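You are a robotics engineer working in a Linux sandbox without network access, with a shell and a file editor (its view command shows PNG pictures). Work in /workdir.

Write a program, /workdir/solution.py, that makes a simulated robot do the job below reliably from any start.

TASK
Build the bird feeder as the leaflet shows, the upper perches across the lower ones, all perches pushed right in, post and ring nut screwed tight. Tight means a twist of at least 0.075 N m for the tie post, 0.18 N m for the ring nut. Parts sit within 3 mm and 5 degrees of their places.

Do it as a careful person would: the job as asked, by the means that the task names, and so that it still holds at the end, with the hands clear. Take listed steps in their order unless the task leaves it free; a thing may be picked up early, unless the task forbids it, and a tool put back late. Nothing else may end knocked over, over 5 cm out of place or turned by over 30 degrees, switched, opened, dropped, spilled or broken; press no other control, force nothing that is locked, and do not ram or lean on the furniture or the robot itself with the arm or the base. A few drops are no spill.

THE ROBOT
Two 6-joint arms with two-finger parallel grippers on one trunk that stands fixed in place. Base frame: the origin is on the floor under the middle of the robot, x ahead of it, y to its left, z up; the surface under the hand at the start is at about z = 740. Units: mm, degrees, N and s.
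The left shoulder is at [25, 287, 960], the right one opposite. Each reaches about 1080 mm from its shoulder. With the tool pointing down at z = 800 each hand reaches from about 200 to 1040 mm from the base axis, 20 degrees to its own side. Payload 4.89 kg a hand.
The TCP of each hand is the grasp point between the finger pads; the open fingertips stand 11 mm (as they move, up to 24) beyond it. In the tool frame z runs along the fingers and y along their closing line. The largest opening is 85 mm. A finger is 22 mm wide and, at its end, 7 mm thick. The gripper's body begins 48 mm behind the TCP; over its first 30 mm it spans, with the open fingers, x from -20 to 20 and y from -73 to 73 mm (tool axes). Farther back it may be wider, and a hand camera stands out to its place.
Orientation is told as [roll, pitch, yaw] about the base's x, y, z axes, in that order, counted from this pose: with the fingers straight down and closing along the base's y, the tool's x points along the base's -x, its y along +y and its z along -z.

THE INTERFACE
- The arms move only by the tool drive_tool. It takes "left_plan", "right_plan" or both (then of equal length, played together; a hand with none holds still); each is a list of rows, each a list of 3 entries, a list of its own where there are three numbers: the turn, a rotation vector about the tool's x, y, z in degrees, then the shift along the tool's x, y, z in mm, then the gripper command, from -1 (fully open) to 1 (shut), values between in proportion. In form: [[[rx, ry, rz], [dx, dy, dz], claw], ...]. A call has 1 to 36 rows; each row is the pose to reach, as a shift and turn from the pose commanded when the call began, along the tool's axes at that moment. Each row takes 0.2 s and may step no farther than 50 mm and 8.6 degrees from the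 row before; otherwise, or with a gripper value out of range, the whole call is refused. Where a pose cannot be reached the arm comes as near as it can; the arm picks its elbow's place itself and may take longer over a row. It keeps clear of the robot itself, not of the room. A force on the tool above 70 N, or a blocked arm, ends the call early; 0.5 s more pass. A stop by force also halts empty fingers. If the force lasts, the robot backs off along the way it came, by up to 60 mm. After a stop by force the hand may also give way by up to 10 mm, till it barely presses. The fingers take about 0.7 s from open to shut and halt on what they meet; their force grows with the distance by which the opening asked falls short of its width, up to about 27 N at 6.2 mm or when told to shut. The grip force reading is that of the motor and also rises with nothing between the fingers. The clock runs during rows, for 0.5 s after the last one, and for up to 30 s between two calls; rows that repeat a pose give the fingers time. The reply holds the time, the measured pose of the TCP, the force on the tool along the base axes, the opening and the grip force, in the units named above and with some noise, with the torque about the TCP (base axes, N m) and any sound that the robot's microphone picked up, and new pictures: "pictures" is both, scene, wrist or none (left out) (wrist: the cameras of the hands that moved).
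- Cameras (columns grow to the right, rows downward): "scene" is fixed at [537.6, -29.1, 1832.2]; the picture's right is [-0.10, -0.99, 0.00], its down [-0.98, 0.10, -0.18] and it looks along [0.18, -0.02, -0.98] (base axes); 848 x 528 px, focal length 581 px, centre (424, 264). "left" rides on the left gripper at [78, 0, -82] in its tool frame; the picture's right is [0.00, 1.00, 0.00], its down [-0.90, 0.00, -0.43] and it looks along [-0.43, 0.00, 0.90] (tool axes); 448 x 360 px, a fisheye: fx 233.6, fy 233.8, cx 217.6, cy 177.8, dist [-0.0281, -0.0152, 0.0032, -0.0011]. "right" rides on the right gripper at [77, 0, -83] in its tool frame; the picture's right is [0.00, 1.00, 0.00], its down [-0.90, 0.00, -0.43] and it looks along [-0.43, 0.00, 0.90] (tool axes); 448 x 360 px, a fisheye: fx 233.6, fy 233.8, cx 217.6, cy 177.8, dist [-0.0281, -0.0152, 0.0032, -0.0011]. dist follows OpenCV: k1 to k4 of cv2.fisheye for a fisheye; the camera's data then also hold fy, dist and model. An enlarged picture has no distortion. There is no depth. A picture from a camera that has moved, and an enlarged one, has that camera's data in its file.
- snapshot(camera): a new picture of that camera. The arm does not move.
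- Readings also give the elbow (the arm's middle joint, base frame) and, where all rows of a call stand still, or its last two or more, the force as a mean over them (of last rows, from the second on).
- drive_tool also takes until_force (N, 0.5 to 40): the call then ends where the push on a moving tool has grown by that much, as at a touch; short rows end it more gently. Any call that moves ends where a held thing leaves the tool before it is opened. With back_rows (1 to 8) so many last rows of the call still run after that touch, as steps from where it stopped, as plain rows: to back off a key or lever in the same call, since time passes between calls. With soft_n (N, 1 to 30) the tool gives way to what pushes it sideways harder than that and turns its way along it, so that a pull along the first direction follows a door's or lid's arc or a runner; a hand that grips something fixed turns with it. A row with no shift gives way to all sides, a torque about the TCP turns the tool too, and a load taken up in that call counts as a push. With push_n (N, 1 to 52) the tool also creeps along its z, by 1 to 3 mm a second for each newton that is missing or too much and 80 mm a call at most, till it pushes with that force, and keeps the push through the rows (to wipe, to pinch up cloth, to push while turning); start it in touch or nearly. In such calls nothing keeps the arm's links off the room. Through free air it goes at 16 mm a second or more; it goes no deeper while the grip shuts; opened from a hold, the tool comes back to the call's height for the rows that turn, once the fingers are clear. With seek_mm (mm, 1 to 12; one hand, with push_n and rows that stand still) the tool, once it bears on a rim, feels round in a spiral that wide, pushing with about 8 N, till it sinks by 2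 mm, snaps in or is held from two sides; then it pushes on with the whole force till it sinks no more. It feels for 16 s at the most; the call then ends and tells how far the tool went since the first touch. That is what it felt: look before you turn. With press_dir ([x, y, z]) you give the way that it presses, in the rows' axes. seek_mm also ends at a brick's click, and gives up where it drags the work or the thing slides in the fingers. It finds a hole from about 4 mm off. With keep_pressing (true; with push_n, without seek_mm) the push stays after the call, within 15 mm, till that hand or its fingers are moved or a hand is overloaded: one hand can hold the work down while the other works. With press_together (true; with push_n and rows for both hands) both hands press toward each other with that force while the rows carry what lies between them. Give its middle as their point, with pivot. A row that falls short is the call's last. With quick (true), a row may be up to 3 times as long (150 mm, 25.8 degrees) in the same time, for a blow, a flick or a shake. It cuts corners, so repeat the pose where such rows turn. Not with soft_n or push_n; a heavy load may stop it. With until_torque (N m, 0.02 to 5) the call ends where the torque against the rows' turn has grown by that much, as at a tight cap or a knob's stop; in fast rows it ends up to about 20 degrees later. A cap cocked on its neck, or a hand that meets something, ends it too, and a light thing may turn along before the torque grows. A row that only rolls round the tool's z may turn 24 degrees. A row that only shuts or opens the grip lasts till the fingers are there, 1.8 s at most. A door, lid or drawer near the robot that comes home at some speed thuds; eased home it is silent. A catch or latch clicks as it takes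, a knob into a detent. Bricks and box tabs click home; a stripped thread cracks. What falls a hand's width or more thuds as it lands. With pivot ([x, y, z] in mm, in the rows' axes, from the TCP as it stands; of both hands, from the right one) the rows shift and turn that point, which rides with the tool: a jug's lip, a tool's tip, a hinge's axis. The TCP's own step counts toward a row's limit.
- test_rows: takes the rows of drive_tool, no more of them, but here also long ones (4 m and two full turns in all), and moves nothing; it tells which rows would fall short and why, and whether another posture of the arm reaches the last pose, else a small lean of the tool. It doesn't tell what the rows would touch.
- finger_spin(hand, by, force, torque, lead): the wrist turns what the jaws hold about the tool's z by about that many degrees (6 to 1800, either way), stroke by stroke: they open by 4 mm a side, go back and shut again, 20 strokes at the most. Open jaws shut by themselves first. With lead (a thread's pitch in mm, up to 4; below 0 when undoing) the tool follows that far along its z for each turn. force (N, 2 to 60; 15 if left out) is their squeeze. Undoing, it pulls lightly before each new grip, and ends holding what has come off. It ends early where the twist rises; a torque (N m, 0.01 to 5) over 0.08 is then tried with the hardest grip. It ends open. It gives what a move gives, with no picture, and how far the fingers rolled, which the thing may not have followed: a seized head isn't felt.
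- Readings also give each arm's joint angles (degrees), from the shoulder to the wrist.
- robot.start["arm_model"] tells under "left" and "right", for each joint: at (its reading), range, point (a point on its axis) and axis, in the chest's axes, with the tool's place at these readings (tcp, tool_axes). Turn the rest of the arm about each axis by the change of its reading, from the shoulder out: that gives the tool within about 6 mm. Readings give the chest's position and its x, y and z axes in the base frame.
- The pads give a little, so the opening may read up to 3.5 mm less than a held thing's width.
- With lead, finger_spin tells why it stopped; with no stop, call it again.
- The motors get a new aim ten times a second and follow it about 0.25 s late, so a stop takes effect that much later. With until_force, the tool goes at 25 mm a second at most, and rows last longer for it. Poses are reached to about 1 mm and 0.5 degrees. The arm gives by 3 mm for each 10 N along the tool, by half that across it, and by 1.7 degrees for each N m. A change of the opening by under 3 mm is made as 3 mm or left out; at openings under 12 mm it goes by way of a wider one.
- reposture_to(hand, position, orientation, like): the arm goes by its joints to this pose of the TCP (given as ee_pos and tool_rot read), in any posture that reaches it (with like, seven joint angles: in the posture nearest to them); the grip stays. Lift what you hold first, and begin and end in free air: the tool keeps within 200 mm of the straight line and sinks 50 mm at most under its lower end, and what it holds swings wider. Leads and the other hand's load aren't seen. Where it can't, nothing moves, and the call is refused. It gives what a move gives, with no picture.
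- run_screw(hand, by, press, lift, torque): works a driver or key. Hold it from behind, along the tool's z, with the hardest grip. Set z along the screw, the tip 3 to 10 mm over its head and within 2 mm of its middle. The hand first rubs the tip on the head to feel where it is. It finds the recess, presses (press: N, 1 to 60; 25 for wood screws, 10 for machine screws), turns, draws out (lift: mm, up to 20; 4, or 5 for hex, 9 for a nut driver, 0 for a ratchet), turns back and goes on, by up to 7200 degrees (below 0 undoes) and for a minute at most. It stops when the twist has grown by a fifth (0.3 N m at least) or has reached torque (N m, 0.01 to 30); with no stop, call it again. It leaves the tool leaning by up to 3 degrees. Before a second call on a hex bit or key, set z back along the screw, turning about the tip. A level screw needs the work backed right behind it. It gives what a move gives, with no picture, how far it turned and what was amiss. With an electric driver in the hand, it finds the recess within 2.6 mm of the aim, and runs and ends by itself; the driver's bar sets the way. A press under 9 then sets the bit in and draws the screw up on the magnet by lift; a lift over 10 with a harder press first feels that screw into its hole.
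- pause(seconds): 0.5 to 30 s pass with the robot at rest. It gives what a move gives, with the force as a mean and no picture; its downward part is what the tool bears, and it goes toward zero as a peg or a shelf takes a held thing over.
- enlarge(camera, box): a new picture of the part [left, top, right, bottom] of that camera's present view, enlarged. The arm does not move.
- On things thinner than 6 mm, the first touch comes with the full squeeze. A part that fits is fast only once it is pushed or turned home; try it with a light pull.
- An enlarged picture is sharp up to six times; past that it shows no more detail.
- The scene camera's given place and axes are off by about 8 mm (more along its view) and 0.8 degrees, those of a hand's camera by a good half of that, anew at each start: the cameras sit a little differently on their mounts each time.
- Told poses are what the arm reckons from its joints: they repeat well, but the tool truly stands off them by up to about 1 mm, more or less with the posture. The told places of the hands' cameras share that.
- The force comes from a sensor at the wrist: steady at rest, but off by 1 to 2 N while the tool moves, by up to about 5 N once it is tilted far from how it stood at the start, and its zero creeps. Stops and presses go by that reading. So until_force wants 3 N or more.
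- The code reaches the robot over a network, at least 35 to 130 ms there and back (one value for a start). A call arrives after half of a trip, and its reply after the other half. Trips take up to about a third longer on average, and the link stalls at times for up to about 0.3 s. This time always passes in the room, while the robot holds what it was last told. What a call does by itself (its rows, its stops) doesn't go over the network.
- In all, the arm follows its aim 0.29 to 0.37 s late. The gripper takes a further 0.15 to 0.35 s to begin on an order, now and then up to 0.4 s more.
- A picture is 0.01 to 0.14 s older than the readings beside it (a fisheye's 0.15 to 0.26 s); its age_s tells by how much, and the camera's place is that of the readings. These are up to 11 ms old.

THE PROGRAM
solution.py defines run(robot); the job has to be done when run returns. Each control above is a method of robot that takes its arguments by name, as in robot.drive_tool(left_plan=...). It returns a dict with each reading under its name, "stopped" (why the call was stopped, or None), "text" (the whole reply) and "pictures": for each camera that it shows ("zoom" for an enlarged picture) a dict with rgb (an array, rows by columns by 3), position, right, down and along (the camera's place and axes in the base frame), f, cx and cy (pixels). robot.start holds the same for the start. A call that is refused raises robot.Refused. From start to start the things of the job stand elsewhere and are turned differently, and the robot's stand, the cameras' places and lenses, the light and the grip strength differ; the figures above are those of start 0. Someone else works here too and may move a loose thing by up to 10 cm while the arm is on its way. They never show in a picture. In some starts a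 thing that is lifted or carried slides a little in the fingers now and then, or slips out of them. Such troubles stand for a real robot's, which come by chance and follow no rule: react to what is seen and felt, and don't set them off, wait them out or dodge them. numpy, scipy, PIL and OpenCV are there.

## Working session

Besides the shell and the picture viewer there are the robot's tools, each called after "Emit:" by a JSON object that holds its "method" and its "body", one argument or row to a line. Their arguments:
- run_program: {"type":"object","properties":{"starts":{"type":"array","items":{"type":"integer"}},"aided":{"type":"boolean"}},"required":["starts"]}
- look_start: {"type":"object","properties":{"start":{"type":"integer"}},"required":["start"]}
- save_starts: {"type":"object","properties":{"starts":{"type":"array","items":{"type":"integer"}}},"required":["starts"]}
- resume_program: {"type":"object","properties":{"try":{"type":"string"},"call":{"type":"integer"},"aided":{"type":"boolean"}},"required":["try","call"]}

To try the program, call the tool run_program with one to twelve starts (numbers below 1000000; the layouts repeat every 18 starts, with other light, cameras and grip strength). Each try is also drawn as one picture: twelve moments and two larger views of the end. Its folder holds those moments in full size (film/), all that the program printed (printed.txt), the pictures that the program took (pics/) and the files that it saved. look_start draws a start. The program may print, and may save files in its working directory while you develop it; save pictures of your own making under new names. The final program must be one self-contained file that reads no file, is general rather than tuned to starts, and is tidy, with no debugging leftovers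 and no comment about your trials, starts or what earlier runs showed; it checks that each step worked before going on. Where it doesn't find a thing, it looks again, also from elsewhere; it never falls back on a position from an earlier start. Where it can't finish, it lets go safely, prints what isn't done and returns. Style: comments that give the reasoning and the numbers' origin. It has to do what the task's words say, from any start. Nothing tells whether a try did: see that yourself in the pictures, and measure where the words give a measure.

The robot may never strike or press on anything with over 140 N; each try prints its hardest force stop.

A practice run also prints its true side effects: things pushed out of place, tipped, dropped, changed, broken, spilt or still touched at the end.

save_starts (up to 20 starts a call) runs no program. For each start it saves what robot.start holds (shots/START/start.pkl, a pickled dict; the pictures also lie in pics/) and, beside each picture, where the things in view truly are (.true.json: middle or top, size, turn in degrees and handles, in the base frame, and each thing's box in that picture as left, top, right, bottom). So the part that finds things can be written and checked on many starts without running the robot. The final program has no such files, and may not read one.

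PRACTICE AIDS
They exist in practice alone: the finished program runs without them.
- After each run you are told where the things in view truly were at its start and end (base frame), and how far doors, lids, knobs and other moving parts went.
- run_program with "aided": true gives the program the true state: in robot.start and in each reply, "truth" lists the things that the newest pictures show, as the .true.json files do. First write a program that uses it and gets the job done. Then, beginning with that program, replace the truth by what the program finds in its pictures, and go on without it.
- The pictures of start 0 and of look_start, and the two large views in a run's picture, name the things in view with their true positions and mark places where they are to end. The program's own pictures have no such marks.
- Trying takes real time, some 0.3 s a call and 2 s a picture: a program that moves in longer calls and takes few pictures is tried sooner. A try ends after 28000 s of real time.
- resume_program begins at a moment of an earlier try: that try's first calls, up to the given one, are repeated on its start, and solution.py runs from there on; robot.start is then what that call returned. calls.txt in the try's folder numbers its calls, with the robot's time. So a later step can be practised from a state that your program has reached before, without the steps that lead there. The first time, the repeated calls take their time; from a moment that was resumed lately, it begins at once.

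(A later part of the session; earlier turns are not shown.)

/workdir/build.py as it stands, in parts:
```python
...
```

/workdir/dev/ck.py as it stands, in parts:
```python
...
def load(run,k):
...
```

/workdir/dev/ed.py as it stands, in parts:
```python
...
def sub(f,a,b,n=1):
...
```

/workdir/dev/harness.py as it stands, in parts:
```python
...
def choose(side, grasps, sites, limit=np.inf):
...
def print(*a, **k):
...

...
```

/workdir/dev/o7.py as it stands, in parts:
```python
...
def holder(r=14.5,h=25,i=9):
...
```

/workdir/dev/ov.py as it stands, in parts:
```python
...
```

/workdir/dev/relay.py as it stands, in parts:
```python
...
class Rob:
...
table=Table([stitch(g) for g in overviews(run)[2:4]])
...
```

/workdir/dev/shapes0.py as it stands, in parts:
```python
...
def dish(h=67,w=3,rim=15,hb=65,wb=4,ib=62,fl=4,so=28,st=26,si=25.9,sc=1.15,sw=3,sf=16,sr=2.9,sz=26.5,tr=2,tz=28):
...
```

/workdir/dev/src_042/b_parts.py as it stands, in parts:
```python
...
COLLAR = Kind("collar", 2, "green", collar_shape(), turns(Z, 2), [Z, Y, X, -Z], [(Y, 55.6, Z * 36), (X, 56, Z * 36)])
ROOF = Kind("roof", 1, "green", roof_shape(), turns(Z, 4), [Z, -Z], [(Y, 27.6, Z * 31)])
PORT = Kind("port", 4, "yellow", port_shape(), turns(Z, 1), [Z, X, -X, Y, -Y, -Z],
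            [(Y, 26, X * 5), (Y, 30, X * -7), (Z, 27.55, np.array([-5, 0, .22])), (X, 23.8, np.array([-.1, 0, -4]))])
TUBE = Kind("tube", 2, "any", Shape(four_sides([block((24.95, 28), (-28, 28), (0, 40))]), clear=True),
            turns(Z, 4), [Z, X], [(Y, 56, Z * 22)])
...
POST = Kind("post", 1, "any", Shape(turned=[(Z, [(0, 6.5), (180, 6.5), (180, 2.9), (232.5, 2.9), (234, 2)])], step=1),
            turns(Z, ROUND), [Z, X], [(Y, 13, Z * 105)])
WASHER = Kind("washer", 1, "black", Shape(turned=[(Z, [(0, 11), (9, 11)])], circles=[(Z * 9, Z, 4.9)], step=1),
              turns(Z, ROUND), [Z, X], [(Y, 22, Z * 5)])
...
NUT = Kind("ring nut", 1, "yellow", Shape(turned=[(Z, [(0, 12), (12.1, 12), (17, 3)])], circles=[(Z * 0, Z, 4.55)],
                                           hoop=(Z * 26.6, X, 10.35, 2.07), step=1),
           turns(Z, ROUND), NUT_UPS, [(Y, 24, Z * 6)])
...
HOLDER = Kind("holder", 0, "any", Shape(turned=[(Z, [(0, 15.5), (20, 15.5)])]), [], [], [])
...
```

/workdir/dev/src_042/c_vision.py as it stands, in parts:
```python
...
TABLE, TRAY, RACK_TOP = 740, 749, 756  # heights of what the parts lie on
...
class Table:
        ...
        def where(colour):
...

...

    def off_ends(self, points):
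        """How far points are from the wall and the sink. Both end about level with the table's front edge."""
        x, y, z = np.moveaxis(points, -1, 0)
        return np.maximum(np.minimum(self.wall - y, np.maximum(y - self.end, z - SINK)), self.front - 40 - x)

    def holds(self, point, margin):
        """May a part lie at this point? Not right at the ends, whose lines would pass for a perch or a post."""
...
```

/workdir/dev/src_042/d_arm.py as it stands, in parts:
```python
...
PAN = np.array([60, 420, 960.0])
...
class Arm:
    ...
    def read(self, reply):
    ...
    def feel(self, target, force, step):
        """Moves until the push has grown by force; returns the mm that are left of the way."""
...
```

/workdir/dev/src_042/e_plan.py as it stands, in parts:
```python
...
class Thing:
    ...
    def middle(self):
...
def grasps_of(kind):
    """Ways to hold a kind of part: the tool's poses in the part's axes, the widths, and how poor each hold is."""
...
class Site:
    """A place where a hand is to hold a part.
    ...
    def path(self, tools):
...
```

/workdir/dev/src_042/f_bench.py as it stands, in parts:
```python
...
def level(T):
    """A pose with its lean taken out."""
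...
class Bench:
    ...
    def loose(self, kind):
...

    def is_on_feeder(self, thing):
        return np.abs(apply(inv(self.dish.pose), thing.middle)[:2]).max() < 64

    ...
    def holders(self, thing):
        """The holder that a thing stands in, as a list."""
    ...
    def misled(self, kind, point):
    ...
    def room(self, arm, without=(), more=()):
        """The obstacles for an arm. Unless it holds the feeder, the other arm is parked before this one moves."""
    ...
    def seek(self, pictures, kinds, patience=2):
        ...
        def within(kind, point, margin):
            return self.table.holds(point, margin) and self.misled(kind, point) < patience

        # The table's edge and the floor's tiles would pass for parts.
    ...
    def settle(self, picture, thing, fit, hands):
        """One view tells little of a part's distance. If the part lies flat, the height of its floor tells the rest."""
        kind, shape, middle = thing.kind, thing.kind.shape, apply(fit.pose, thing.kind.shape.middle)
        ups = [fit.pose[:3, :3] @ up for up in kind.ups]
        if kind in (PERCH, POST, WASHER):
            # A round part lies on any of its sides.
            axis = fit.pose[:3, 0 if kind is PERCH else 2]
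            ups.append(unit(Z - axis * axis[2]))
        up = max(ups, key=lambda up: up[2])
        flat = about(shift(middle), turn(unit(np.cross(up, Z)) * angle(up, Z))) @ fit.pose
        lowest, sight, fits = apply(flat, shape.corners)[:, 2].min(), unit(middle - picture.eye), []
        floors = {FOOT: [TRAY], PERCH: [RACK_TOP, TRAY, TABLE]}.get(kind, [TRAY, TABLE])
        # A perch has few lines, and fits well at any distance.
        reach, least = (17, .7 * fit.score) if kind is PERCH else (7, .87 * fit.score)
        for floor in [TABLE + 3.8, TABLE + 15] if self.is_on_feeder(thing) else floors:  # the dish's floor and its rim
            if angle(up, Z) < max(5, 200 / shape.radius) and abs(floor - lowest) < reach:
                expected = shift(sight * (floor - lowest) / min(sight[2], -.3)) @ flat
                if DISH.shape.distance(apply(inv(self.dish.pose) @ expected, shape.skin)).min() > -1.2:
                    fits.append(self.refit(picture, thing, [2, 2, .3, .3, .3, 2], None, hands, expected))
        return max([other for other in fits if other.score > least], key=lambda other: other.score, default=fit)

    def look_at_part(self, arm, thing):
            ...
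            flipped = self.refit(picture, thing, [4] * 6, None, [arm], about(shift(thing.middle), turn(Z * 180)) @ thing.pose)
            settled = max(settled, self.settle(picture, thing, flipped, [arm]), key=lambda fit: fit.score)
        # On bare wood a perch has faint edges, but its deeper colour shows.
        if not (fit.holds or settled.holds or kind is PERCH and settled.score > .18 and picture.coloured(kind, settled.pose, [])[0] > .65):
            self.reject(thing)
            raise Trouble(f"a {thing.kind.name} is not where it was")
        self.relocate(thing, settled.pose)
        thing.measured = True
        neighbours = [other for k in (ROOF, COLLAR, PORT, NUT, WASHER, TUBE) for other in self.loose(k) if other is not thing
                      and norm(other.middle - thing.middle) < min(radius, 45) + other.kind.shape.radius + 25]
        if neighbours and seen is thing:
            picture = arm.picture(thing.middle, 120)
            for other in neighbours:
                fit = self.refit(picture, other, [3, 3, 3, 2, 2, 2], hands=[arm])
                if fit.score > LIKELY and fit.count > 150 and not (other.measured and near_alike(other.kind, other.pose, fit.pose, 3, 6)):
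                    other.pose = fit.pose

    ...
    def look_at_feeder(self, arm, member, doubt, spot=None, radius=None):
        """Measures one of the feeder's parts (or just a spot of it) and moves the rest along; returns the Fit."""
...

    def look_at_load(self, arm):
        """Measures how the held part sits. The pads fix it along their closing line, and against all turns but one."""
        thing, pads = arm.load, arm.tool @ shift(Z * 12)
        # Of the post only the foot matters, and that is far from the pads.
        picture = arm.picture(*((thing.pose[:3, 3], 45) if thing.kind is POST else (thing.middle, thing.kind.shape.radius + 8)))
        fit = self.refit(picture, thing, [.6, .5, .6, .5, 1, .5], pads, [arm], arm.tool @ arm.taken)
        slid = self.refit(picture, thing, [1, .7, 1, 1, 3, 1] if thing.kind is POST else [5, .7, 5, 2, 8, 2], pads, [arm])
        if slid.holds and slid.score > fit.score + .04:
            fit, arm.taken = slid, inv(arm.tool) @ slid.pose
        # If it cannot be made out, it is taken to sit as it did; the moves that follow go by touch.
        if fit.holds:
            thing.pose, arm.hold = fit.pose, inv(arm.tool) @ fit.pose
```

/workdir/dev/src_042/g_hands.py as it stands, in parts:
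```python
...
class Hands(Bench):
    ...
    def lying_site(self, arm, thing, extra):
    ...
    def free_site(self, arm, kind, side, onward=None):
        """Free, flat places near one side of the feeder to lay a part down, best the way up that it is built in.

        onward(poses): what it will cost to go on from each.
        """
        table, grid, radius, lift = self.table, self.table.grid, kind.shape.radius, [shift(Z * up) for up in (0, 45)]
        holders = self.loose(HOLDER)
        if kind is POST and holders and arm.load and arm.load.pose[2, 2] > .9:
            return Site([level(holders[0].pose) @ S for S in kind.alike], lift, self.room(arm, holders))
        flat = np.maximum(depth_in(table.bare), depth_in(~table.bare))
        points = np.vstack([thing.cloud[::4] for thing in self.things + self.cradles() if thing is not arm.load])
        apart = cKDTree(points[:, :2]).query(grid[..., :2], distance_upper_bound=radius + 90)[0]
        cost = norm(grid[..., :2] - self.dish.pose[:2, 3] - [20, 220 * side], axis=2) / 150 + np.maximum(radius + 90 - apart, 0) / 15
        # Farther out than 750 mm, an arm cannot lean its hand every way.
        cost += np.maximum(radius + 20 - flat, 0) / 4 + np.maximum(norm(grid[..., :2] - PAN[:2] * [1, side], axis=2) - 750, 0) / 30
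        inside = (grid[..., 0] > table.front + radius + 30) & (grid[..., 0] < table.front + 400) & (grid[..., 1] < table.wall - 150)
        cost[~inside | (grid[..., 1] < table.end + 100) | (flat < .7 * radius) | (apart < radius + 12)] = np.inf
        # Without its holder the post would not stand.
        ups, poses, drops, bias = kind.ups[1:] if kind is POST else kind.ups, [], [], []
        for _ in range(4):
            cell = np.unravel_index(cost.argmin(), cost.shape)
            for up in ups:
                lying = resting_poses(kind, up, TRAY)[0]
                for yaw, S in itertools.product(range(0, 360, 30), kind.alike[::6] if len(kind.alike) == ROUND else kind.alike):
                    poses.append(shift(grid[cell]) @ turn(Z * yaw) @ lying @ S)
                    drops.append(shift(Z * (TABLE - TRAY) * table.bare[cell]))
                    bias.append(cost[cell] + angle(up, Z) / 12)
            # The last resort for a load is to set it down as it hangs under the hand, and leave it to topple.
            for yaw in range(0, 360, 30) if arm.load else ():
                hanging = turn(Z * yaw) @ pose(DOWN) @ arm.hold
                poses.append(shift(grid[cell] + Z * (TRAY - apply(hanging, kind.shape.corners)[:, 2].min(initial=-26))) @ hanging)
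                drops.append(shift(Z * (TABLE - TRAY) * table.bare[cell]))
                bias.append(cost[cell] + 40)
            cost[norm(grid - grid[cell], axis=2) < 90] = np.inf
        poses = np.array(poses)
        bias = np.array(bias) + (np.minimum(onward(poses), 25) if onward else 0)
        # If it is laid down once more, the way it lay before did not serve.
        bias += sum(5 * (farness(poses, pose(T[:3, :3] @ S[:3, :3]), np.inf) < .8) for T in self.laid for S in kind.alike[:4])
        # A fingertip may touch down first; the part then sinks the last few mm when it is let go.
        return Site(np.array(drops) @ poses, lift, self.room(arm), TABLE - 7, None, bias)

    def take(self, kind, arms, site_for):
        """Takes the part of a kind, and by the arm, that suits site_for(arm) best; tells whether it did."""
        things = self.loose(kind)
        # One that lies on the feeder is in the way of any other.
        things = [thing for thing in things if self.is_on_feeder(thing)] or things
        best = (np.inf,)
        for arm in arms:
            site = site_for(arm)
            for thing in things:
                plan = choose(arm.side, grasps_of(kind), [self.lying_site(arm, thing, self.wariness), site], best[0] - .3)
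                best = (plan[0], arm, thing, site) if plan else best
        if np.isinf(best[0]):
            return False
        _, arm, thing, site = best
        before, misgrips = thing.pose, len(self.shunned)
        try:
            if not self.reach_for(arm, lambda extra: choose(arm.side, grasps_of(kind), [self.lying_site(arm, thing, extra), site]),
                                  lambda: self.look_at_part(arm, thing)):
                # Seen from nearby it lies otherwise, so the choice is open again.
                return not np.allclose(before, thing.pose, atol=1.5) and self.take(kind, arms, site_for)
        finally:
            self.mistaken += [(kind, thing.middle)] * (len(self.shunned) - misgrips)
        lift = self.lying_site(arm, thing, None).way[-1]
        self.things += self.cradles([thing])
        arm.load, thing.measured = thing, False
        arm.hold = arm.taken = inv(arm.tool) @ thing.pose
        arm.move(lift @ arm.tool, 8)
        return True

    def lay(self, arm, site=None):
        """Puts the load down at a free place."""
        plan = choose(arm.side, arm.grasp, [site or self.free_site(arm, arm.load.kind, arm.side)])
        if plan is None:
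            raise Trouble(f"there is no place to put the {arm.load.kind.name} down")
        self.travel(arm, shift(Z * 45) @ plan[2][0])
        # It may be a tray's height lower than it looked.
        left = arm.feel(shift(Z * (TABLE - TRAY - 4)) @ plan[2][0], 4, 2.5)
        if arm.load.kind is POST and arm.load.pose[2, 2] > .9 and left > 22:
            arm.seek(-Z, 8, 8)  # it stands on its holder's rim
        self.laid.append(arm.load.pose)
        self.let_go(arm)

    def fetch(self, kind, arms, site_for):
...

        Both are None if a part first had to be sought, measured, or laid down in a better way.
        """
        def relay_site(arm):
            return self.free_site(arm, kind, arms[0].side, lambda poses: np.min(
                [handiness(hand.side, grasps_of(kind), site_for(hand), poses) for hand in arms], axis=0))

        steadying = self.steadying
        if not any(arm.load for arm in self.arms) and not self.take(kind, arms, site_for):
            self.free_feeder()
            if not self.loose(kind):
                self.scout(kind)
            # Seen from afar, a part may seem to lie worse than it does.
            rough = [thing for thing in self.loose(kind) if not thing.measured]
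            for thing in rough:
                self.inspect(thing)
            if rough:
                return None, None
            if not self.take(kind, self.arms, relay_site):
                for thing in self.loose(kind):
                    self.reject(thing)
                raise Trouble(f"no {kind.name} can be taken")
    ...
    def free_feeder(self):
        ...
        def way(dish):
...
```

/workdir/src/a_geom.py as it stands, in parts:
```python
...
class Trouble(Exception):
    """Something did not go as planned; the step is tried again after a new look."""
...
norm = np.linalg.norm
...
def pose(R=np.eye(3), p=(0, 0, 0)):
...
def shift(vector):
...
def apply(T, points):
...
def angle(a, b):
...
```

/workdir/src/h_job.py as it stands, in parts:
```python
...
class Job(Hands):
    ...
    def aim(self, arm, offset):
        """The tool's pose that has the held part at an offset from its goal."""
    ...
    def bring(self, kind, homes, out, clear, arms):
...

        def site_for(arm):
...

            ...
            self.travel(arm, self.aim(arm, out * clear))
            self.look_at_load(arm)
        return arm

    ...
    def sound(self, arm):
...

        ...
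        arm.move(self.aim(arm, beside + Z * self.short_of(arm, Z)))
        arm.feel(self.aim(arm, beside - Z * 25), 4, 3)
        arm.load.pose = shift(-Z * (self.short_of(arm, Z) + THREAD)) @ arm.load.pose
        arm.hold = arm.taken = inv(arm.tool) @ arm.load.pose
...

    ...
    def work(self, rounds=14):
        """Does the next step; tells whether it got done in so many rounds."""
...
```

```bash
cd /workdir; cat > /tmp/e1.py <<'EOF'
exec(open('/workdir/dev/ed.py').read())
# --- free_site
sub('g_hands','''        holders = self.loose(HOLDER)
        if kind is POST and holders and arm.load and arm.load.pose[2, 2] > .9:
            return Site([level(holders[0].pose) @ S for S in kind.alike], lift, self.room(arm, holders))
''','''        for holder in self.loose(HOLDER) if kind is POST and arm.load and arm.load.pose[2, 2] > .9 else ():
            site = Site([level(holder.pose) @ S for S in kind.alike], lift, self.room(arm, [holder]))
            if choose(arm.side, arm.grasp, [site]):
                return site
''')
sub('g_hands','''        cost = norm(grid[..., :2] - self.dish.pose[:2, 3] - [20, 220 * side], axis=2) / 150 + np.maximum(radius + 90 - apart, 0) / 15
        # Farther out than 750 mm, an arm cannot lean its hand every way.
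        cost += np.maximum(radius + 20 - flat, 0) / 4 + np.maximum(norm(grid[..., :2] - PAN[:2] * [1, side], axis=2) - 750, 0) / 30
''','''        crowded = np.maximum(radius + 90 - apart, 0) / 15 + np.maximum(radius + 20 - flat, 0) / 4
''')
sub('g_hands','''        cost[~inside | (grid[..., 1]''','''        crowded[~inside | (grid[..., 1]''')
sub('g_hands','''        for _ in range(4):
            cell = np.unravel_index(cost.argmin(), cost.shape)
''','''        # The last place is one that the arm itself reaches well. Farther out than 750 mm, an arm cannot lean its hand every way.
        for near in [side] * 4 + [arm.side]:
            cost = crowded + norm(grid[..., :2] - self.dish.pose[:2, 3] - [20, 220 * near], axis=2) / 150 + 6 * (near != side)
            cost += np.maximum(norm(grid[..., :2] - PAN[:2] * [1, near], axis=2) - 750, 0) / 30
            cell = np.unravel_index(cost.argmin(), cost.shape)
''')
sub('g_hands','''                    bias.append(cost[cell] + angle(up, Z) / 12)
''','''                    # Across a tray's edge it would lie aslant.
                    bias.append(cost[cell] + angle(up, Z) / 12 + 8 * np.ptp(table.height(apply(poses[-1], kind.shape.corners))) / 9)
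''')
sub('g_hands','''            cost[norm(grid - grid[cell], axis=2) < 90] = np.inf''','''            crowded[norm(grid - grid[cell], axis=2) < 90] = np.inf''')
sub('c_vision','''    def off_ends(self, points):''','''    def height(self, points):
        """The height of the table or tray under each point."""
        rows, columns = np.clip((points[:, :2] - self.grid[0, 0, :2]) // 4, 0, np.array(self.bare.shape) - 1).astype(int).T
        return np.where(self.bare[rows, columns], TABLE, TRAY)

    def off_ends(self, points):''')
# --- take / fetch
sub('g_hands','''    def take(self, kind, arms, site_for):
        """Takes the part of a kind, and by the arm, that suits site_for(arm) best; tells whether it did."""
        things = self.loose(kind)
''','''    def take(self, things, arms, site_for):
        """Takes that one of some like parts, and by the arm, that suits site_for(arm) best; tells whether it did."""
''')
sub('g_hands','''choose(arm.side, grasps_of(kind), [self.lying_site(arm, thing, self.wariness), site], best[0] - .3)''','''choose(arm.side, grasps_of(thing.kind), [self.lying_site(arm, thing, self.wariness), site], best[0] - .3)''')
sub('g_hands','''        before, misgrips = thing.pose, len(self.shunned)''','''        kind, before, misgrips = thing.kind, thing.pose, len(self.shunned)''')
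sub('g_hands','''and self.take(kind, arms, site_for)
        finally''','''and self.take(self.loose(kind), arms, site_for)
        finally''')
sub('g_hands','''            return self.free_site(arm, kind, arms[0].side, lambda''','''            return self.free_site(arm, kind, (arm if arm in arms else arms[0]).side, lambda''')
sub('g_hands','''not self.take(kind, arms, site_for):
            self.free_feeder()''','''not self.take(self.loose(kind), arms, site_for):
            self.free_feeder()''')
sub('g_hands','''            if not self.take(kind, self.arms, relay_site):''','''            if not (self.take(self.loose(kind), self.arms, relay_site) or self.take_hindrance(kind)):''')
sub('g_hands','''    def lay(self, arm, site=None):''','''    def take_hindrance(self, kind):
        """Takes up a part that leaves no room for a finger (25 mm) beside one of a kind; tells whether it did."""
        near = [(cKDTree(thing.cloud).query(other.cloud)[0].min(), other) for thing in self.loose(kind) for other in self.beside(thing)]
        return any(self.take([other], self.arms, lambda arm: self.free_site(arm, other.kind, arm.side))
                   for gap, other in sorted(near, key=lambda pair: pair[0]) if gap < 25 and other.kind is not kind)

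    def lay(self, arm, site=None):''')
sub('f_bench','''        neighbours = [other for k in (ROOF, COLLAR, PORT, NUT, WASHER, TUBE) for other in self.loose(k) if other is not thing
                      and norm(other.middle - thing.middle) < min(radius, 45) + other.kind.shape.radius + 25]
        if neighbours and seen is thing:
            picture = arm.picture(thing.middle, 120)
            for other in neighbours:''','''        if self.beside(thing) and seen is thing:
            picture = arm.picture(thing.middle, 120)
            for other in self.beside(thing):''')
sub('f_bench','''    def is_on_feeder(self, thing):''','''    def beside(self, thing):
        """The loose parts next to a thing, but for those that have a stand of their own."""
        return [other for kind in (ROOF, COLLAR, PORT, NUT, WASHER, TUBE) for other in self.loose(kind) if other is not thing
                and norm(other.middle - thing.middle) < min(thing.kind.shape.radius, 45) + kind.shape.radius + 25]

    def is_on_feeder(self, thing):''')
# --- post
sub('f_bench','''            if angle(up, Z) < max(5, 200 / shape.radius) and abs''','''            # A tray's edge tilts the post by only 2 degrees.
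            if angle(up, Z) < (1.5 if kind is POST else max(5, 200 / shape.radius)) and abs''')
sub('f_bench','''            return self.table.holds(point, margin) and self.misled(kind, point) < patience
''','''            # Out of its holder the post cannot have stayed upright.
            upright = kind is POST and self.loose(HOLDER) and point[2] > TRAY + 35
            return self.table.holds(point, margin) and self.misled(kind, point) < patience and not upright
''')
sub('f_bench','''    def look_at_load(self, arm):
        """Measures how the held part sits. The pads fix it along their closing line, and against all turns but one."""
        thing, pads = arm.load, arm.tool @ shift(Z * 12)
        # Of the post only the foot matters, and that is far from the pads.
        picture = arm.picture(''','''    def look_at_load(self, arm, viewer=None):
        """Measures how the held part sits. The pads fix it along their closing line, and against all turns but one."""
        thing, pads = arm.load, arm.tool @ shift(Z * 12)
        # Of the post only the foot matters, and that is far from the pads.
        picture = (viewer or arm).picture(''')
sub('h_job','''                self.look_at_load(arm)
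            self.look_at_feeder(arm, host, 1.5)''','''                # The post's foot may stand off along the line of sight, which the other hand's camera sees across.
                self.look_at_load(arm, self.steadying if arm.load.kind is POST and tries % 2 else None)
            self.look_at_feeder(arm, host, 1.5)''')
sub('h_job','''        arm.feel(self.aim(arm, beside - Z * 25), 4, 3)
''','''        if arm.feel(self.aim(arm, beside - Z * 45), 4, 3) < 1:
            raise Trouble("the post's foot does not meet the dish")
''')
EOF
python3 /tmp/e1.py && python3 build.py && sed -n '/def free_site/,/def take(/p' src/g_hands.py; cat /tmp/k1.py; cat dev/ck.py; cat dev/dry.py
```

```text
    def free_site(self, arm, kind, side, onward=None):
        """Free, flat places near one side of the feeder to lay a part down, best the way up that it is built in.

        onward(poses): what it will cost to go on from each.
        """
        table, grid, radius, lift = self.table, self.table.grid, kind.shape.radius, [shift(Z * up) for up in (0, 45)]
        for holder in self.loose(HOLDER) if kind is POST and arm.load and arm.load.pose[2, 2] > .9 else ():
            site = Site([level(holder.pose) @ S for S in kind.alike], lift, self.room(arm, [holder]))
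            if choose(arm.side, arm.grasp, [site]):
                return site
        flat = np.maximum(depth_in(table.bare), depth_in(~table.bare))
        points = np.vstack([thing.cloud[::4] for thing in self.things + self.cradles() if thing is not arm.load])
        apart = cKDTree(points[:, :2]).query(grid[..., :2], distance_upper_bound=radius + 90)[0]
        crowded = np.maximum(radius + 90 - apart, 0) / 15 + np.maximum(radius + 20 - flat, 0) / 4
        inside = (grid[..., 0] > table.front + radius + 30) & (grid[..., 0] < table.front + 400) & (grid[..., 1] < table.wall - 150)
        crowded[~inside | (grid[..., 1] < table.end + 100) | (flat < .7 * radius) | (apart < radius + 12)] = np.inf
        # Without its holder the post would not stand.
        ups, poses, drops, bias = kind.ups[1:] if kind is POST else kind.ups, [], [], []
        # The last place is one that the arm itself reaches well. Farther out than 750 mm, an arm cannot lean its hand every way.
        for near in [side] * 4 + [arm.side]:
            cost = crowded + norm(grid[..., :2] - self.dish.pose[:2, 3] - [20, 220 * near], axis=2) / 150 + 6 * (near != side)
            cost += np.maximum(norm(grid[..., :2] - PAN[:2] * [1, near], axis=2) - 750, 0) / 30
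            cell = np.unravel_index(cost.argmin(), cost.shape)
            for up in ups:
                lying = resting_poses(kind, up, TRAY)[0]
                for yaw, S in itertools.product(range(0, 360, 30), kind.alike[::6] if len(kind.alike) == ROUND else kind.alike):
                    poses.append(shift(grid[cell]) @ turn(Z * yaw) @ lying @ S)
                    drops.append(shift(Z * (TABLE - TRAY) * table.bare[cell]))
                    # Across a tray's edge it would lie aslant.
                    bias.append(cost[cell] + angle(up, Z) / 12 + 8 * np.ptp(table.height(apply(poses[-1], kind.shape.corners))) / 9)
            # The last resort for a load is to set it down as it hangs under the hand, and leave it to topple.
            for yaw in range(0, 360, 30) if arm.load else ():
                hanging = turn(Z * yaw) @ pose(DOWN) @ arm.hold
                poses.append(shift(grid[cell] + Z * (TRAY - apply(hanging, kind.shape.corners)[:, 2].min(initial=-26))) @ hanging)
                drops.append(shift(Z * (TABLE - TRAY) * table.bare[cell]))
                bias.append(cost[cell] + 40)
            crowded[norm(grid - grid[cell], axis=2) < 90] = np.inf
        poses = np.array(poses)
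        bias = np.array(bias) + (np.minimum(onward(poses), 25) if onward else 0)
        # If it is laid down once more, the way it lay before did not serve.
        bias += sum(5 * (farness(poses, pose(T[:3, :3] @ S[:3, :3]), np.inf) < .8) for T in self.laid for S in kind.alike[:4])
        # A fingertip may touch down first; the part then sinks the last few mm when it is let go.
        return Site(np.array(drops) @ poses, lift, self.room(arm), TABLE - 7, None, bias)

    def take(self, things, arms, site_for):
import sys; sys.path.insert(0,'/workdir/dev')
from ck import *
j=load('042_start176',9); th=j.loose(COLLAR)[0]; print(th.middle,th.pose[:3,:3].round(2).tolist())
for t in j.things+j.cradles():
    if t is not th and norm((t.middle-th.middle)[:2])<160: print(' near',t.kind.name,t.middle.round(),round(cKDTree(t.cloud).query(th.cloud)[0].min(),1))
a=j.right; g=grasps_of(COLLAR); print(len(g[0]))
s=j.lying_site(a,th,None); t0=time.time()
c=s.strain(a.side,g[0],g[1],np.ones(len(g[0]),bool)); print('finite',np.isfinite(c).sum())
p=choose(a.side,g,[s]); print('lying only',p and (p[0],p[2][0][:3,2]),time.time()-t0)
f=j.free_site(a,COLLAR,LEFT); print(len(f.poses),np.unique(f.poses[:,:2,3].round(-2),axis=0))
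p=choose(a.side,g,[s,f]); print('relay L side',p and p[0],time.time()-t0)
f=j.free_site(a,COLLAR,RIGHT); print(len(f.poses),np.unique(f.poses[:,:2,3].round(-2),axis=0))
p=choose(a.side,g,[s,f]); print('relay R side',p and p[0],time.time()-t0)
"""load a checkpoint offline"""
from lab import *
import lab
_KINDS = {k.name + str(k.count): k for k in KINDS + [DISH, LEAFLET, HOLDER, FOOT, CRADLE]}; _KINDS["holder1"]=HOLDER
def _unflat(o, memo):
    if o[0] == '@robot': return None
    if o[0] == '@pic':
        d = pickle.load(open(o[1], 'rb')); return Picture(cv2.imdecode(d[0], 1), *d[1:])
    if o[0] == '@kind': return _KINDS[o[1]]
    if o[0] == '@ref': return memo[o[1]]
    if o[0] == '@obj':
        x = memo[o[1]] = object.__new__(getattr(lab,o[2]))
        for k, v in o[3].items(): setattr(x, k, _unflat(v, memo))
        return x
    if o[0] == '@dict': return dict(_unflat(v, memo) for v in o[1])
    if o[0] == '@seq': return {'list': list, 'tuple': tuple}[o[1]](_unflat(v, memo) for v in o[2])
    return o[1]
def load(run,k):
    j=_unflat(pickle.load(open(f'/workdir/runs/{run}/ck{k}.pkl','rb'))[2],{}); j.__dict__.setdefault('past',k>0); return j
def callpic(run,call):
    """the zoom picture of a call number, with the told camera"""
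    calls=[l.split() for l in open(f'/workdir/runs/{run}/calls.txt')]; k=[int(c[0]) for c in calls if c[-1]=='enlarge'].index(call)
    fs=sorted(glob.glob(f'/workdir/runs/{run}/pics/*_zoom.json'),key=lambda f:int(os.path.basename(f).split('_')[0])); f=fs[k]
    return Picture.told({**json.load(open(f)),'rgb':cv2.imread(f[:-4]+'png')[:,:,::-1].copy()})
def toolpose(p,r): return pose(Rotation.from_euler('xyz',r,degrees=True).as_matrix()@DOWN,p)
"""dry.py RUN...: planning only, the whole job; prints the loads' ways"""
import sys
runs=sys.argv[1:]; sys.argv=['x']
src=open('/workdir/dev/relay.py').read(); exec(src[:src.index('run,step=sys.argv')])
import resource
_r=lab.route
def route(arm,target,room,margin=25):
    t0=time.time(); P=_r(arm,target,room,margin)
    if arm.load and margin==25 and VERBOSE:
        m=np.array([apply(T@arm.hold,arm.load.kind.shape.middle) for T in P]); 
        print(f'  {arm.load.kind.name:8s} {len(P)} rows {time.time()-t0:.1f}s',' '.join(f'{p[0]-room.table.front:.0f},{p[1]:.0f},{p[2]-740:.0f}' for p in m[np.linspace(0,len(m)-1,8).astype(int)]))
    return P
lab.route=route; VERBOSE=len(runs)<3
for run in runs:
    j=load(run,1); j.__class__=M; j.robot=Rob(j); j.trace=[]; t0=time.time(); msgs=[]; lab.print=lambda *a: msgs.append(a[0][:70])
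    for a in j.arms: a.robot=j.robot
    try:
        while j.steps_left() and j.work(6): pass
    except KeyError: pass
    print(run,'left',[n for n,_ in j.steps_left()],j.trace,msgs,f'{time.time()-t0:.0f}s',resource.getrusage(0).ru_maxrss//1024,'MB',flush=True)
```

```bash
cd /workdir/dev; cat relay.py; (timeout 500 python3 relay.py 042_start176 9 2>&1 | tail -8) & (timeout 500 python3 dry.py 041_start171 041_start172 040_start165 2>&1 | tail -8); wait; W=200 ../lg 042_start175 0 | grep -E '===|!!!' | tail -22
```

```text
"""relay.py RUN STEP [n] [seed]: planning only; the step's part is dropped every way up at random places"""
from ck import *
import lab, traceback, builtins
lab._log=lambda *a:None
class Rob:
    class Refused(Exception): pass
    def __init__(s,j):
        s.job=j; s.w={}; s.rep={'stopped':None}
        for a in j.arms: s.put(a.name,a.side,a.tool,a.gap)
    def put(s,nm,sd,T,g):
        q=joints_for(sd,T); q=np.nan_to_num(q)
        s.rep.update({nm+'_ee_pos':T[:3,3],nm+'_tool_rot':Rotation.from_matrix(T[:3,:3]@DOWN).as_euler('xyz',degrees=True),nm+'_finger_gap':g,nm+'_joint angles':np.insert(q,2,0),nm+'_contact_force':np.zeros(3),nm+'_wrist_torque':np.zeros(3)})
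    def drive_tool(s,**kw):
        nm='left' if 'left_plan' in kw else 'right'; sd=1 if nm=='left' else -1
        T0=pose(Rotation.from_euler('xyz',s.rep[nm+'_tool_rot'],degrees=True).as_matrix()@DOWN,s.rep[nm+'_ee_pos']); P=T0
        for r,d,c in kw[nm+'_plan']:
            T=T0@pose(rot(r),d); D=six(inv(P)@T); assert norm(D[:3])<=50 and norm(D[3:])<=8.6,D; P=T
        a=s.job.left if sd==1 else s.job.right
        if kw.get('until_force') and a.load and a.load.home is None:
            L=T@a.hold; low=apply(L,a.load.kind.shape.corners)[:,2].min(); fl=floor_at(s.job,apply(L,a.load.kind.shape.middle))
            if low<fl: T=shift(Z*(fl-low))@T
        T=T@motion(RNG.normal(0,[.3,.3,.3,.2,.2,.2]))
        g=(1-c)*42.5; s.put(nm,sd,T,g if g>0 else s.w[nm]); return dict(s.rep)
    def finger_spin(s,**k): return {**s.rep,"stopped":"torque asked for","text":""}
    def pause(s,**k): return dict(s.rep)
def floor_at(j,p):
    t=j.table; return TABLE if t.bare[int((p[0]-t.xs[0])/4),int((p[1]-t.ys[0])/4)] else TRAY
class M(Job):
    def amiss(s,*a): return None
    def push_in(s,arm,*a): arm.move(s.aim(arm,Z*0))
    def scout(s,kind): raise KeyError('given up')
    def survey(s): pass
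    def look_at_part(s,arm,t): t.measured=True
    def look_at_feeder(s,*a): pass
    def find_feeder(s,*a): pass
    def sound(s,*a): pass
    def look_at_load(s,*a): pass
    def close_on(s,arm,tool,width): s.robot.w[arm.name]=width; Job.close_on(s,arm,tool,width)
    def lay(s,arm,site=None):
        t=arm.load; Job.lay(s,arm,site); s.trace.append(f"{arm.name[0]}{t.pose[2,:3].round().astype(int).tolist()}@{t.middle[:2].round().astype(int).tolist()}".replace(' ',''))
RNG=np.random.default_rng(int(sys.argv[4]) if len(sys.argv)>4 else 0)
run,step=sys.argv[1],int(sys.argv[2]); n=int(sys.argv[3]) if len(sys.argv)>3 else 1
from ov import overviews,stitch
table=Table([stitch(g) for g in overviews(run)[2:4]])
name=load(run,step).steps_left()[0][0]; kind=[k for k in KINDS if name.startswith(k.name)][0]
ups=kind.ups[1:] if kind is POST else kind.ups
for up in ups*n:
    j=load(run,step); j.__class__=M; j.table.bare=table.bare; j.robot=Rob(j); j.trace=[]
    for a in j.arms: a.robot=j.robot
    if j.steadying: j.free_feeder()
    j.things+=j.cradles()
    for t in j.loose(kind): j.things.remove(t)
    pts=np.vstack([t.cloud[::3] for t in j.things]); tree=cKDTree(pts[:,:2]); side=1 if kind in (PORT,COLLAR,TUBE) else -1
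    while True:
        p=np.array([j.table.front+RNG.uniform(40,330),j.dish.middle[1]+side*RNG.uniform(-100,420),0])
        T=shift(p)@turn(Z*RNG.uniform(0,360))@resting_poses(kind,up,floor_at(j,p))[0]; t=Thing(kind,T)
        if tree.query(t.cloud[:,:2])[0].min()>15 and t.cloud[:,0].min()>j.table.front: break
    j.things.append(t); t0=time.time(); msgs=[]; lab.print=lambda *a: msgs.append(a[0][:70])
    try: ok=j.work(8)
    except KeyError: ok=False
    print('ok  ' if ok else 'FAIL',name,up.round(1),(p[:2]).round(),round(six(T)[5]),' '.join(j.trace),msgs or '',f'{time.time()-t0:.0f}s',flush=True)
ok   collar 2 [0. 0. 1.] [901.  81.] 15   3s
ok   collar 2 [0. 1. 0.] [1005.  435.] 120 l[0,1,0]@[755,576]  10s
ok   collar 2 [1. 0. 0.] [968. 271.] 127 l[1,0,0]@[755,577]  12s
ok   collar 2 [-0. -0. -1.] [999.  -3.] 0 r[0,-1,0]@[755,-392]  10s
041_start171 left [] ['l[0,0,1]@[760,460]', 'l[0,0,1]@[804,452]', 'l[0,-1,0]@[795,180]', 'l[0,0,1]@[796,180]'] [] 75s 213 MB
041_start172 left [] ['l[1,0,0]@[732,160]'] [] 45s 213 MB
040_start165 left [] [] [] 66s 213 MB
=== 3 collar 1 call 143 sim 336s real
=== 4 port 1 call 166 sim 387s real
!!! INJECTED port 1 at [759. 375. 853.] front 576.0
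!!! port 1: the port slipped out of the left hand
=== 5 port 2 call 235 sim 490s real
=== 6 perch 1 call 286 sim 628s real
=== 7 perch 2 call 310 sim 678s real
=== 8 tube 1 call 348 sim 766s real
!!! INJECTED tube 1 at [779. 272. 841.] front 576.0
!!! tube 1: the tube slipped out of the left hand
=== 9 collar 2 call 422 sim 882s real
=== 10 port 3 call 443 sim 923s real
=== 11 port 4 call 487 sim 1043s real
!!! port 4: no port can be taken
!!! port 4: no port can be taken
!!! port 4: no port can be taken
!!! port 4: a port is not to be found
!!! port 4: no port can be taken
!!! port 4: no port can be taken
!!! port 4: no port can be taken
!!! port 4: a port is not to be found
!!! GAVE UP 11 port 4
```

```bash
cd /workdir/dev; cat > /tmp/t2.py <<'EOF'
import sys; sys.path.insert(0,'/workdir/dev'); sys.argv=['x']
src=open('/workdir/dev/relay.py').read(); exec(src[:src.index('run,step=sys.argv')])
for run,k in (('042_start175',11),('042_start176',9)):
    j=load(run,k); j.__class__=M; j.robot=Rob(j); j.trace=[]; t0=time.time(); msgs=[]; lab.print=lambda *a: msgs.append(a[0][:70])
    for a in j.arms: a.robot=j.robot
    print([(t.kind.name,t.middle.round().tolist()) for t in j.loose(PORT)+j.loose(TUBE)+j.loose(COLLAR)])
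    try: ok=j.work(8)
    except KeyError: ok=False
    print(ok,j.trace,msgs,f'{time.time()-t0:.0f}s')
EOF
timeout 500 python3 /tmp/t2.py
```

```text
[('port', [743.0, 397.0, 759.0]), ('tube', [749.0, 399.0, 769.0])]
True ['l[0,0,1]@[732,208]', 'l[0,0,1]@[732,352]'] [] 15s
[('port', [817.0, 391.0, 763.0]), ('port', [778.0, 219.0, 753.0]), ('tube', [1047.0, 324.0, 769.0]), ('collar', [888.0, -231.0, 777.0])]
True ['r[0,1,0]@[756,-392]'] [] 11s
```

```bash
cd /workdir; cp -r src dev/src_043; python3 build.py dev; df -h . | tail -1; du -sh runs
```

```text
/dev/vda        252G   11G   71G  14% /
8.6G	runs
```

Emit:
{"method": "run_program", "body": {
  "starts": [200,201,202,203,204,205]
}}

```text
start 200: the program ran to its end; ended at 1540 s after 638 calls; force stops 0; side effects: none; picture: runs/043_start200/film.png
truly, at the start (base frame, mm): seed dish middle [777.0, -8.0, 754.0], turned -57.0 degrees; port collar middle [889.0, 382.0, 781.0], turned 89.0 degrees; feeding port middle [826.0, 309.0, 763.0], turned 51.0 degrees; perch middle [670.0, -218.0, 762.0], turned -90.0 degrees; feeding port middle [666.0, 387.0, 763.0], turned -159.0 degrees; perch middle [712.0, -218.0, 762.0], turned -90.0 degrees; seed tube middle [764.0, 288.0, 769.0], turned 102.0 degrees; port collar middle [900.0, 287.0, 781.0], turned 37.0 degrees; feeding port middle [671.0, 232.0, 763.0], turned 92.0 degrees; perch middle [754.0, -218.0, 762.0], turned -90.0 degrees; feeding port middle [711.0, 173.0, 763.0], turned -174.0 degrees; perch middle [796.0, -218.0, 762.0], turned -90.0 degrees; seed tube middle [818.0, 184.0, 769.0], turned -64.0 degrees; feeder roof middle [884.0, -348.0, 767.0], turned -104.0 degrees; rain washer middle [636.0, -322.0, 753.0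], turned -115.0 degrees; tie post middle [770.0, -378.0, 866.0], turned -90.0 degrees
truly, at the end (base frame, mm): seed dish middle [702.0, -17.0, 754.0], turned -180.0 degrees; port collar middle [702.0, -17.0, 790.0], turned 0.0 degrees; feeding port middle [703.0, 15.0, 888.0], turned 90.0 degrees; perch middle [652.0, -17.0, 775.0], turned 179.0 degrees; feeding port middle [669.0, -17.0, 800.0], turned -180.0 degrees; perch middle [752.0, -18.0, 775.0], turned 0.0 degrees; seed tube middle [703.0, -18.0, 922.0], turned 90.0 degrees; port collar middle [703.0, -18.0, 878.0], turned -90.0 degrees; feeding port middle [704.0, -51.0, 888.0], turned -90.0 degrees; perch middle [703.0, 31.0, 863.0], turned 91.0 degrees; feeding port middle [736.0, -17.0, 800.0], turned 0.0 degrees; perch middle [704.0, -68.0, 863.0], turned -89.0 degrees; seed tube middle [703.0, -18.0, 834.0], turned -180.0 degrees; feeder roof middle [702.0, -18.0, 953.0], turned -90.0 degrees; rain washer middle [703.0, -17.0, 975.0], turned -97.0 degrees; tie post middle [702.0, -17.0, 873.0], turned -76.0 degrees
port 3: the port does not go home

start 201: the program ran to its end; ended at 1822 s after 974 calls; force stops 0; side effects: none; picture: runs/043_start201/film.png
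truly, at the start (base frame, mm): seed dish middle [805.0, 1.0, 754.0], turned -91.0 degrees; port collar middle [926.0, 395.0, 776.0], turned 50.0 degrees; feeding port middle [686.0, 369.0, 763.0], turned -108.0 degrees; perch middle [667.0, -194.0, 762.0], turned -84.0 degrees; feeding port middle [755.0, 207.0, 763.0], turned -26.0 degrees; perch middle [709.0, -190.0, 762.0], turned -84.0 degrees; seed tube middle [744.0, 306.0, 769.0], turned -94.0 degrees; port collar middle [932.0, 210.0, 777.0], turned -13.0 degrees; feeding port middle [642.0, 290.0, 763.0], turned 81.0 degrees; perch middle [751.0, -185.0, 762.0], turned -84.0 degrees; feeding port middle [671.0, 410.0, 763.0], turned 92.0 degrees; perch middle [793.0, -181.0, 762.0], turned -84.0 degrees; seed tube middle [662.0, 127.0, 760.0], turned -171.0 degrees; feeder roof middle [911.0, -270.0, 767.0], turned -160.0 degrees; rain washer middle [717.0, -332.0, 753.0], turned 76.0 degrees; tie post middle [784.0, -342.0, 866.0], turned -84.0 degrees
truly, at the end (base frame, mm): seed dish middle [702.0, -8.0, 754.0], turned -90.0 degrees; port collar middle [926.0, 395.0, 776.0], turned 50.0 degrees; feeding port middle [686.0, 369.0, 763.0], turned -108.0 degrees; perch middle [667.0, -194.0, 762.0], turned -84.0 degrees; feeding port middle [755.0, 207.0, 763.0], turned -26.0 degrees; perch middle [709.0, -190.0, 762.0], turned -84.0 degrees; seed tube middle [744.0, 306.0, 769.0], turned -94.0 degrees; port collar middle [932.0, 210.0, 777.0], turned -13.0 degrees; feeding port middle [642.0, 290.0, 763.0], turned 81.0 degrees; perch middle [751.0, -185.0, 762.0], turned -84.0 degrees; feeding port middle [671.0, 410.0, 763.0], turned 92.0 degrees; perch middle [793.0, -181.0, 762.0], turned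 -84.0 degrees; seed tube middle [657.0, 125.0, 760.0], turned -177.0 degrees; feeder roof middle [911.0, -270.0, 767.0], turned -160.0 degrees; rain washer middle [717.0, -332.0, 753.0], turned 76.0 degrees; tie post middle [702.0, -8.0, 873.0], turned 67.0 degrees
post: the post is not tight yet
post: the post is not tight yet
post: the post is not tight yet
post: the post is not tight yet
post: the post is not tight yet
post: the post is not tight yet
post: the post is not tight yet
post: the post is not tight yet
post: the post is not tight yet
post: the post is not tight yet
post: the post is not tight yet
post: the post is not tight yet
post: the post is not tight yet
post: the post is not tight yet
GAVE UP 2 post

start 202: the program ran to its end; ended at 2580 s after 1211 calls; force stops 0; side effects: none; picture: runs/043_start202/film.png
truly, at the start (base frame, mm): seed dish middle [791.0, 7.0, 754.0], turned -73.0 degrees; port collar middle [956.0, 430.0, 772.0], turned 99.0 degrees; feeding port middle [789.0, 361.0, 763.0], turned 67.0 degrees; perch middle [663.0, -172.0, 762.0], turned -90.0 degrees; feeding port middle [652.0, 308.0, 763.0], turned -135.0 degrees; perch middle [705.0, -172.0, 762.0], turned -90.0 degrees; seed tube middle [759.0, 432.0, 769.0], turned -145.0 degrees; port collar middle [922.0, 254.0, 778.0], turned -179.0 degrees; feeding port middle [681.0, 253.0, 763.0], turned -61.0 degrees; perch middle [747.0, -172.0, 762.0], turned -90.0 degrees; feeding port middle [828.0, 270.0, 763.0], turned -114.0 degrees; perch middle [789.0, -173.0, 762.0], turned -90.0 degrees; seed tube middle [755.0, 242.0, 769.0], turned 21.0 degrees; feeder roof middle [916.0, -293.0, 767.0], turned -173.0 degrees; rain washer middle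 [662.0, -346.0, 753.0], turned -77.0 degrees; tie post middle [762.0, -332.0, 866.0], turned -90.0 degrees
truly, at the end (base frame, mm): seed dish middle [687.0, 17.0, 754.0], turned 90.0 degrees; port collar middle [688.0, 17.0, 878.0], turned -90.0 degrees; feeding port middle [688.0, 51.0, 888.0], turned 90.0 degrees; perch middle [638.0, 18.0, 775.0], turned 179.0 degrees; feeding port middle [720.0, 17.0, 800.0], turned 0.0 degrees; perch middle [688.0, 66.0, 863.0], turned 91.0 degrees; seed tube middle [688.0, 17.0, 834.0], turned 0.0 degrees; port collar middle [687.0, 17.0, 790.0], turned 0.0 degrees; feeding port middle [688.0, -16.0, 888.0], turned -90.0 degrees; perch middle [737.0, 18.0, 775.0], turned 1.0 degrees; feeding port middle [654.0, 17.0, 800.0], turned 180.0 degrees; perch middle [652.0, -24.0, 755.0], turned -15.0 degrees; seed tube middle [688.0, 17.0, 922.0], turned 0.0 degrees; feeder roof middle [687.0, 17.0, 953.0], turned 180.0 degrees; rain washer middle [687.0, 17.0, 975.0], turned 42.0 degrees; tie post middle [687.0, 17.0, 873.0], turned -174.0 degrees
last look at the perches: the perch is not in its place
last look at the perches: no perch can be taken
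last look at the perches: no perch can be taken
last look at the perches: no perch can be taken
last look at the perches: a perch is not where it was
last look at the perches: a perch is not where it was
last look at the perches: a finger met something on its way in
last look at the perches: a perch is not where it was
last look at the perches: a perch is not where it was
last look at the perches: a perch is not where it was
last look at the perches: a perch is not where it was
GAVE UP 18 last look at the perches

start 203: the program ran to its end; ended at 1467 s after 573 calls; force stops 0; side effects: none; picture: runs/043_start203/film.png
truly, at the start (base frame, mm): seed dish middle [795.0, -15.0, 754.0], turned -114.0 degrees; port collar middle [839.0, 302.0, 781.0], turned 157.0 degrees; feeding port middle [647.0, 288.0, 763.0], turned -6.0 degrees; perch middle [670.0, -218.0, 762.0], turned -90.0 degrees; feeding port middle [764.0, 382.0, 763.0], turned -33.0 degrees; perch middle [712.0, -218.0, 762.0], turned -90.0 degrees; seed tube middle [672.0, 388.0, 769.0], turned -18.0 degrees; port collar middle [879.0, 168.0, 781.0], turned 40.0 degrees; feeding port middle [705.0, 209.0, 763.0], turned 27.0 degrees; perch middle [754.0, -218.0, 762.0], turned -90.0 degrees; feeding port middle [776.0, 178.0, 763.0], turned 24.0 degrees; perch middle [796.0, -218.0, 762.0], turned -90.0 degrees; seed tube middle [658.0, 87.0, 760.0], turned 176.0 degrees; feeder roof middle [911.0, -324.0, 767.0], turned -33.0 degrees; rain washer middle [709.0, -296.0, 753.0], turned 81.0 degrees; tie post middle [770.0, -378.0, 866.0], turned -90.0 degrees
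truly, at the end (base frame, mm): seed dish middle [776.0, -34.0, 754.0], turned 90.0 degrees; port collar middle [777.0, -33.0, 878.0], turned 90.0 degrees; feeding port middle [777.0, -66.0, 888.0], turned -90.0 degrees; perch middle [826.0, -34.0, 775.0], turned -1.0 degrees; feeding port middle [744.0, -33.0, 800.0], turned 180.0 degrees; perch middle [777.0, -82.0, 863.0], turned -91.0 degrees; seed tube middle [777.0, -33.0, 834.0], turned -90.0 degrees; port collar middle [777.0, -33.0, 790.0], turned 180.0 degrees; feeding port middle [777.0, 1.0, 888.0], turned 90.0 degrees; perch middle [777.0, 16.0, 863.0], turned 91.0 degrees; feeding port middle [810.0, -34.0, 800.0], turned 0.0 degrees; perch middle [727.0, -34.0, 775.0], turned -179.0 degrees; seed tube middle [777.0, -33.0, 922.0], turned 180.0 degrees; feeder roof middle [777.0, -33.0, 953.0], turned 0.0 degrees; rain washer middle [777.0, -34.0, 975.0], turned 96.0 degrees; tie post middle [776.0, -34.0, 873.0], turned -179.0 degrees

start 204: the program ran to its end; ended at 1496 s after 576 calls; force stops 0; side effects: none; picture: runs/043_start204/film.png
truly, at the start (base frame, mm): seed dish middle [874.0, -126.0, 754.0], turned -97.0 degrees; port collar middle [910.0, 232.0, 781.0], turned -67.0 degrees; feeding port middle [761.0, 290.0, 763.0], turned -128.0 degrees; perch middle [721.0, -337.0, 762.0], turned -87.0 degrees; feeding port middle [844.0, 19.0, 754.0], turned -100.0 degrees; perch middle [763.0, -334.0, 762.0], turned -87.0 degrees; seed tube middle [801.0, 154.0, 769.0], turned -156.0 degrees; port collar middle [963.0, 59.0, 776.0], turned 79.0 degrees; feeding port middle [833.0, 271.0, 763.0], turned 22.0 degrees; perch middle [805.0, -332.0, 762.0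], turned -87.0 degrees; feeding port middle [699.0, 214.0, 763.0], turned -114.0 degrees; perch middle [847.0, -330.0, 762.0], turned -87.0 degrees; seed tube middle [703.0, 64.0, 769.0], turned -132.0 degrees; feeder roof middle [983.0, -424.0, 767.0], turned -16.0 degrees; rain washer middle [788.0, -478.0, 753.0], turned 112.0 degrees; tie post middle [830.0, -490.0, 866.0], turned -87.0 degrees
truly, at the end (base frame, mm): seed dish middle [714.0, -114.0, 754.0], turned 179.0 degrees; port collar middle [714.0, -113.0, 878.0], turned 90.0 degrees; feeding port middle [747.0, -114.0, 800.0], turned -1.0 degrees; perch middle [763.0, -115.0, 775.0], turned -2.0 degrees; feeding port middle [714.0, -146.0, 888.0], turned -90.0 degrees; perch middle [714.0, -162.0, 863.0], turned -89.0 degrees; seed tube middle [714.0, -113.0, 922.0], turned 180.0 degrees; port collar middle [714.0, -114.0, 790.0], turned -1.0 degrees; feeding port middle [714.0, -80.0, 888.0], turned 90.0 degrees; perch middle [665.0, -114.0, 775.0], turned -180.0 degrees; feeding port middle [681.0, -113.0, 800.0], turned 179.0 degrees; perch middle [715.0, -64.0, 863.0], turned 89.0 degrees; seed tube middle [714.0, -113.0, 834.0], turned 179.0 degrees; feeder roof middle [714.0, -114.0, 953.0], turned 0.0 degrees; rain washer middle [714.0, -114.0, 975.0], turned 143.0 degrees; tie post middle [714.0, -114.0, 873.0], turned -27.0 degrees

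start 205: the program ran to its end; ended at 1474 s after 562 calls; force stops 0; side effects: none; picture: runs/043_start205/film.png
truly, at the start (base frame, mm): seed dish middle [841.0, -91.0, 754.0], turned -119.0 degrees; port collar middle [904.0, 322.0, 781.0], turned -173.0 degrees; feeding port middle [871.0, 264.0, 763.0], turned 92.0 degrees; perch middle [697.0, -295.0, 762.0], turned -91.0 degrees; feeding port middle [708.0, 223.0, 763.0], turned -26.0 degrees; perch middle [739.0, -296.0, 762.0], turned -91.0 degrees; seed tube middle [791.0, 282.0, 769.0], turned -122.0 degrees; port collar middle [944.0, 163.0, 781.0], turned -36.0 degrees; feeding port middle [693.0, 33.0, 754.0], turned 33.0 degrees; perch middle [781.0, -297.0, 762.0], turned -91.0 degrees; feeding port middle [829.0, 89.0, 763.0], turned 177.0 degrees; perch middle [823.0, -297.0, 762.0], turned -91.0 degrees; seed tube middle [729.0, 130.0, 769.0], turned -170.0 degrees; feeder roof middle [1056.0, -351.0, 758.0], turned 13.0 degrees; rain washer middle [831.0, -402.0, 753.0], turned 10.0 degrees; tie post middle [794.0, -456.0, 866.0], turned -91.0 degrees
truly, at the end (base frame, mm): seed dish middle [752.0, -115.0, 754.0], turned -180.0 degrees; port collar middle [751.0, -114.0, 878.0], turned 90.0 degrees; feeding port middle [750.0, -81.0, 888.0], turned 90.0 degrees; perch middle [703.0, -114.0, 775.0], turned 179.0 degrees; feeding port middle [719.0, -114.0, 800.0], turned -180.0 degrees; perch middle [751.0, -163.0, 863.0], turned -90.0 degrees; seed tube middle [751.0, -114.0, 834.0], turned -180.0 degrees; port collar middle [752.0, -114.0, 790.0], turned -180.0 degrees; feeding port middle [751.0, -147.0, 888.0], turned -90.0 degrees; perch middle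 [751.0, -65.0, 863.0], turned 89.0 degrees; feeding port middle [785.0, -115.0, 800.0], turned 0.0 degrees; perch middle [801.0, -115.0, 775.0], turned -1.0 degrees; seed tube middle [751.0, -114.0, 922.0], turned -180.0 degrees; feeder roof middle [751.0, -115.0, 953.0], turned 0.0 degrees; rain washer middle [752.0, -115.0, 975.0], turned 39.0 degrees; tie post middle [752.0, -115.0, 873.0], turned -76.0 degrees
```

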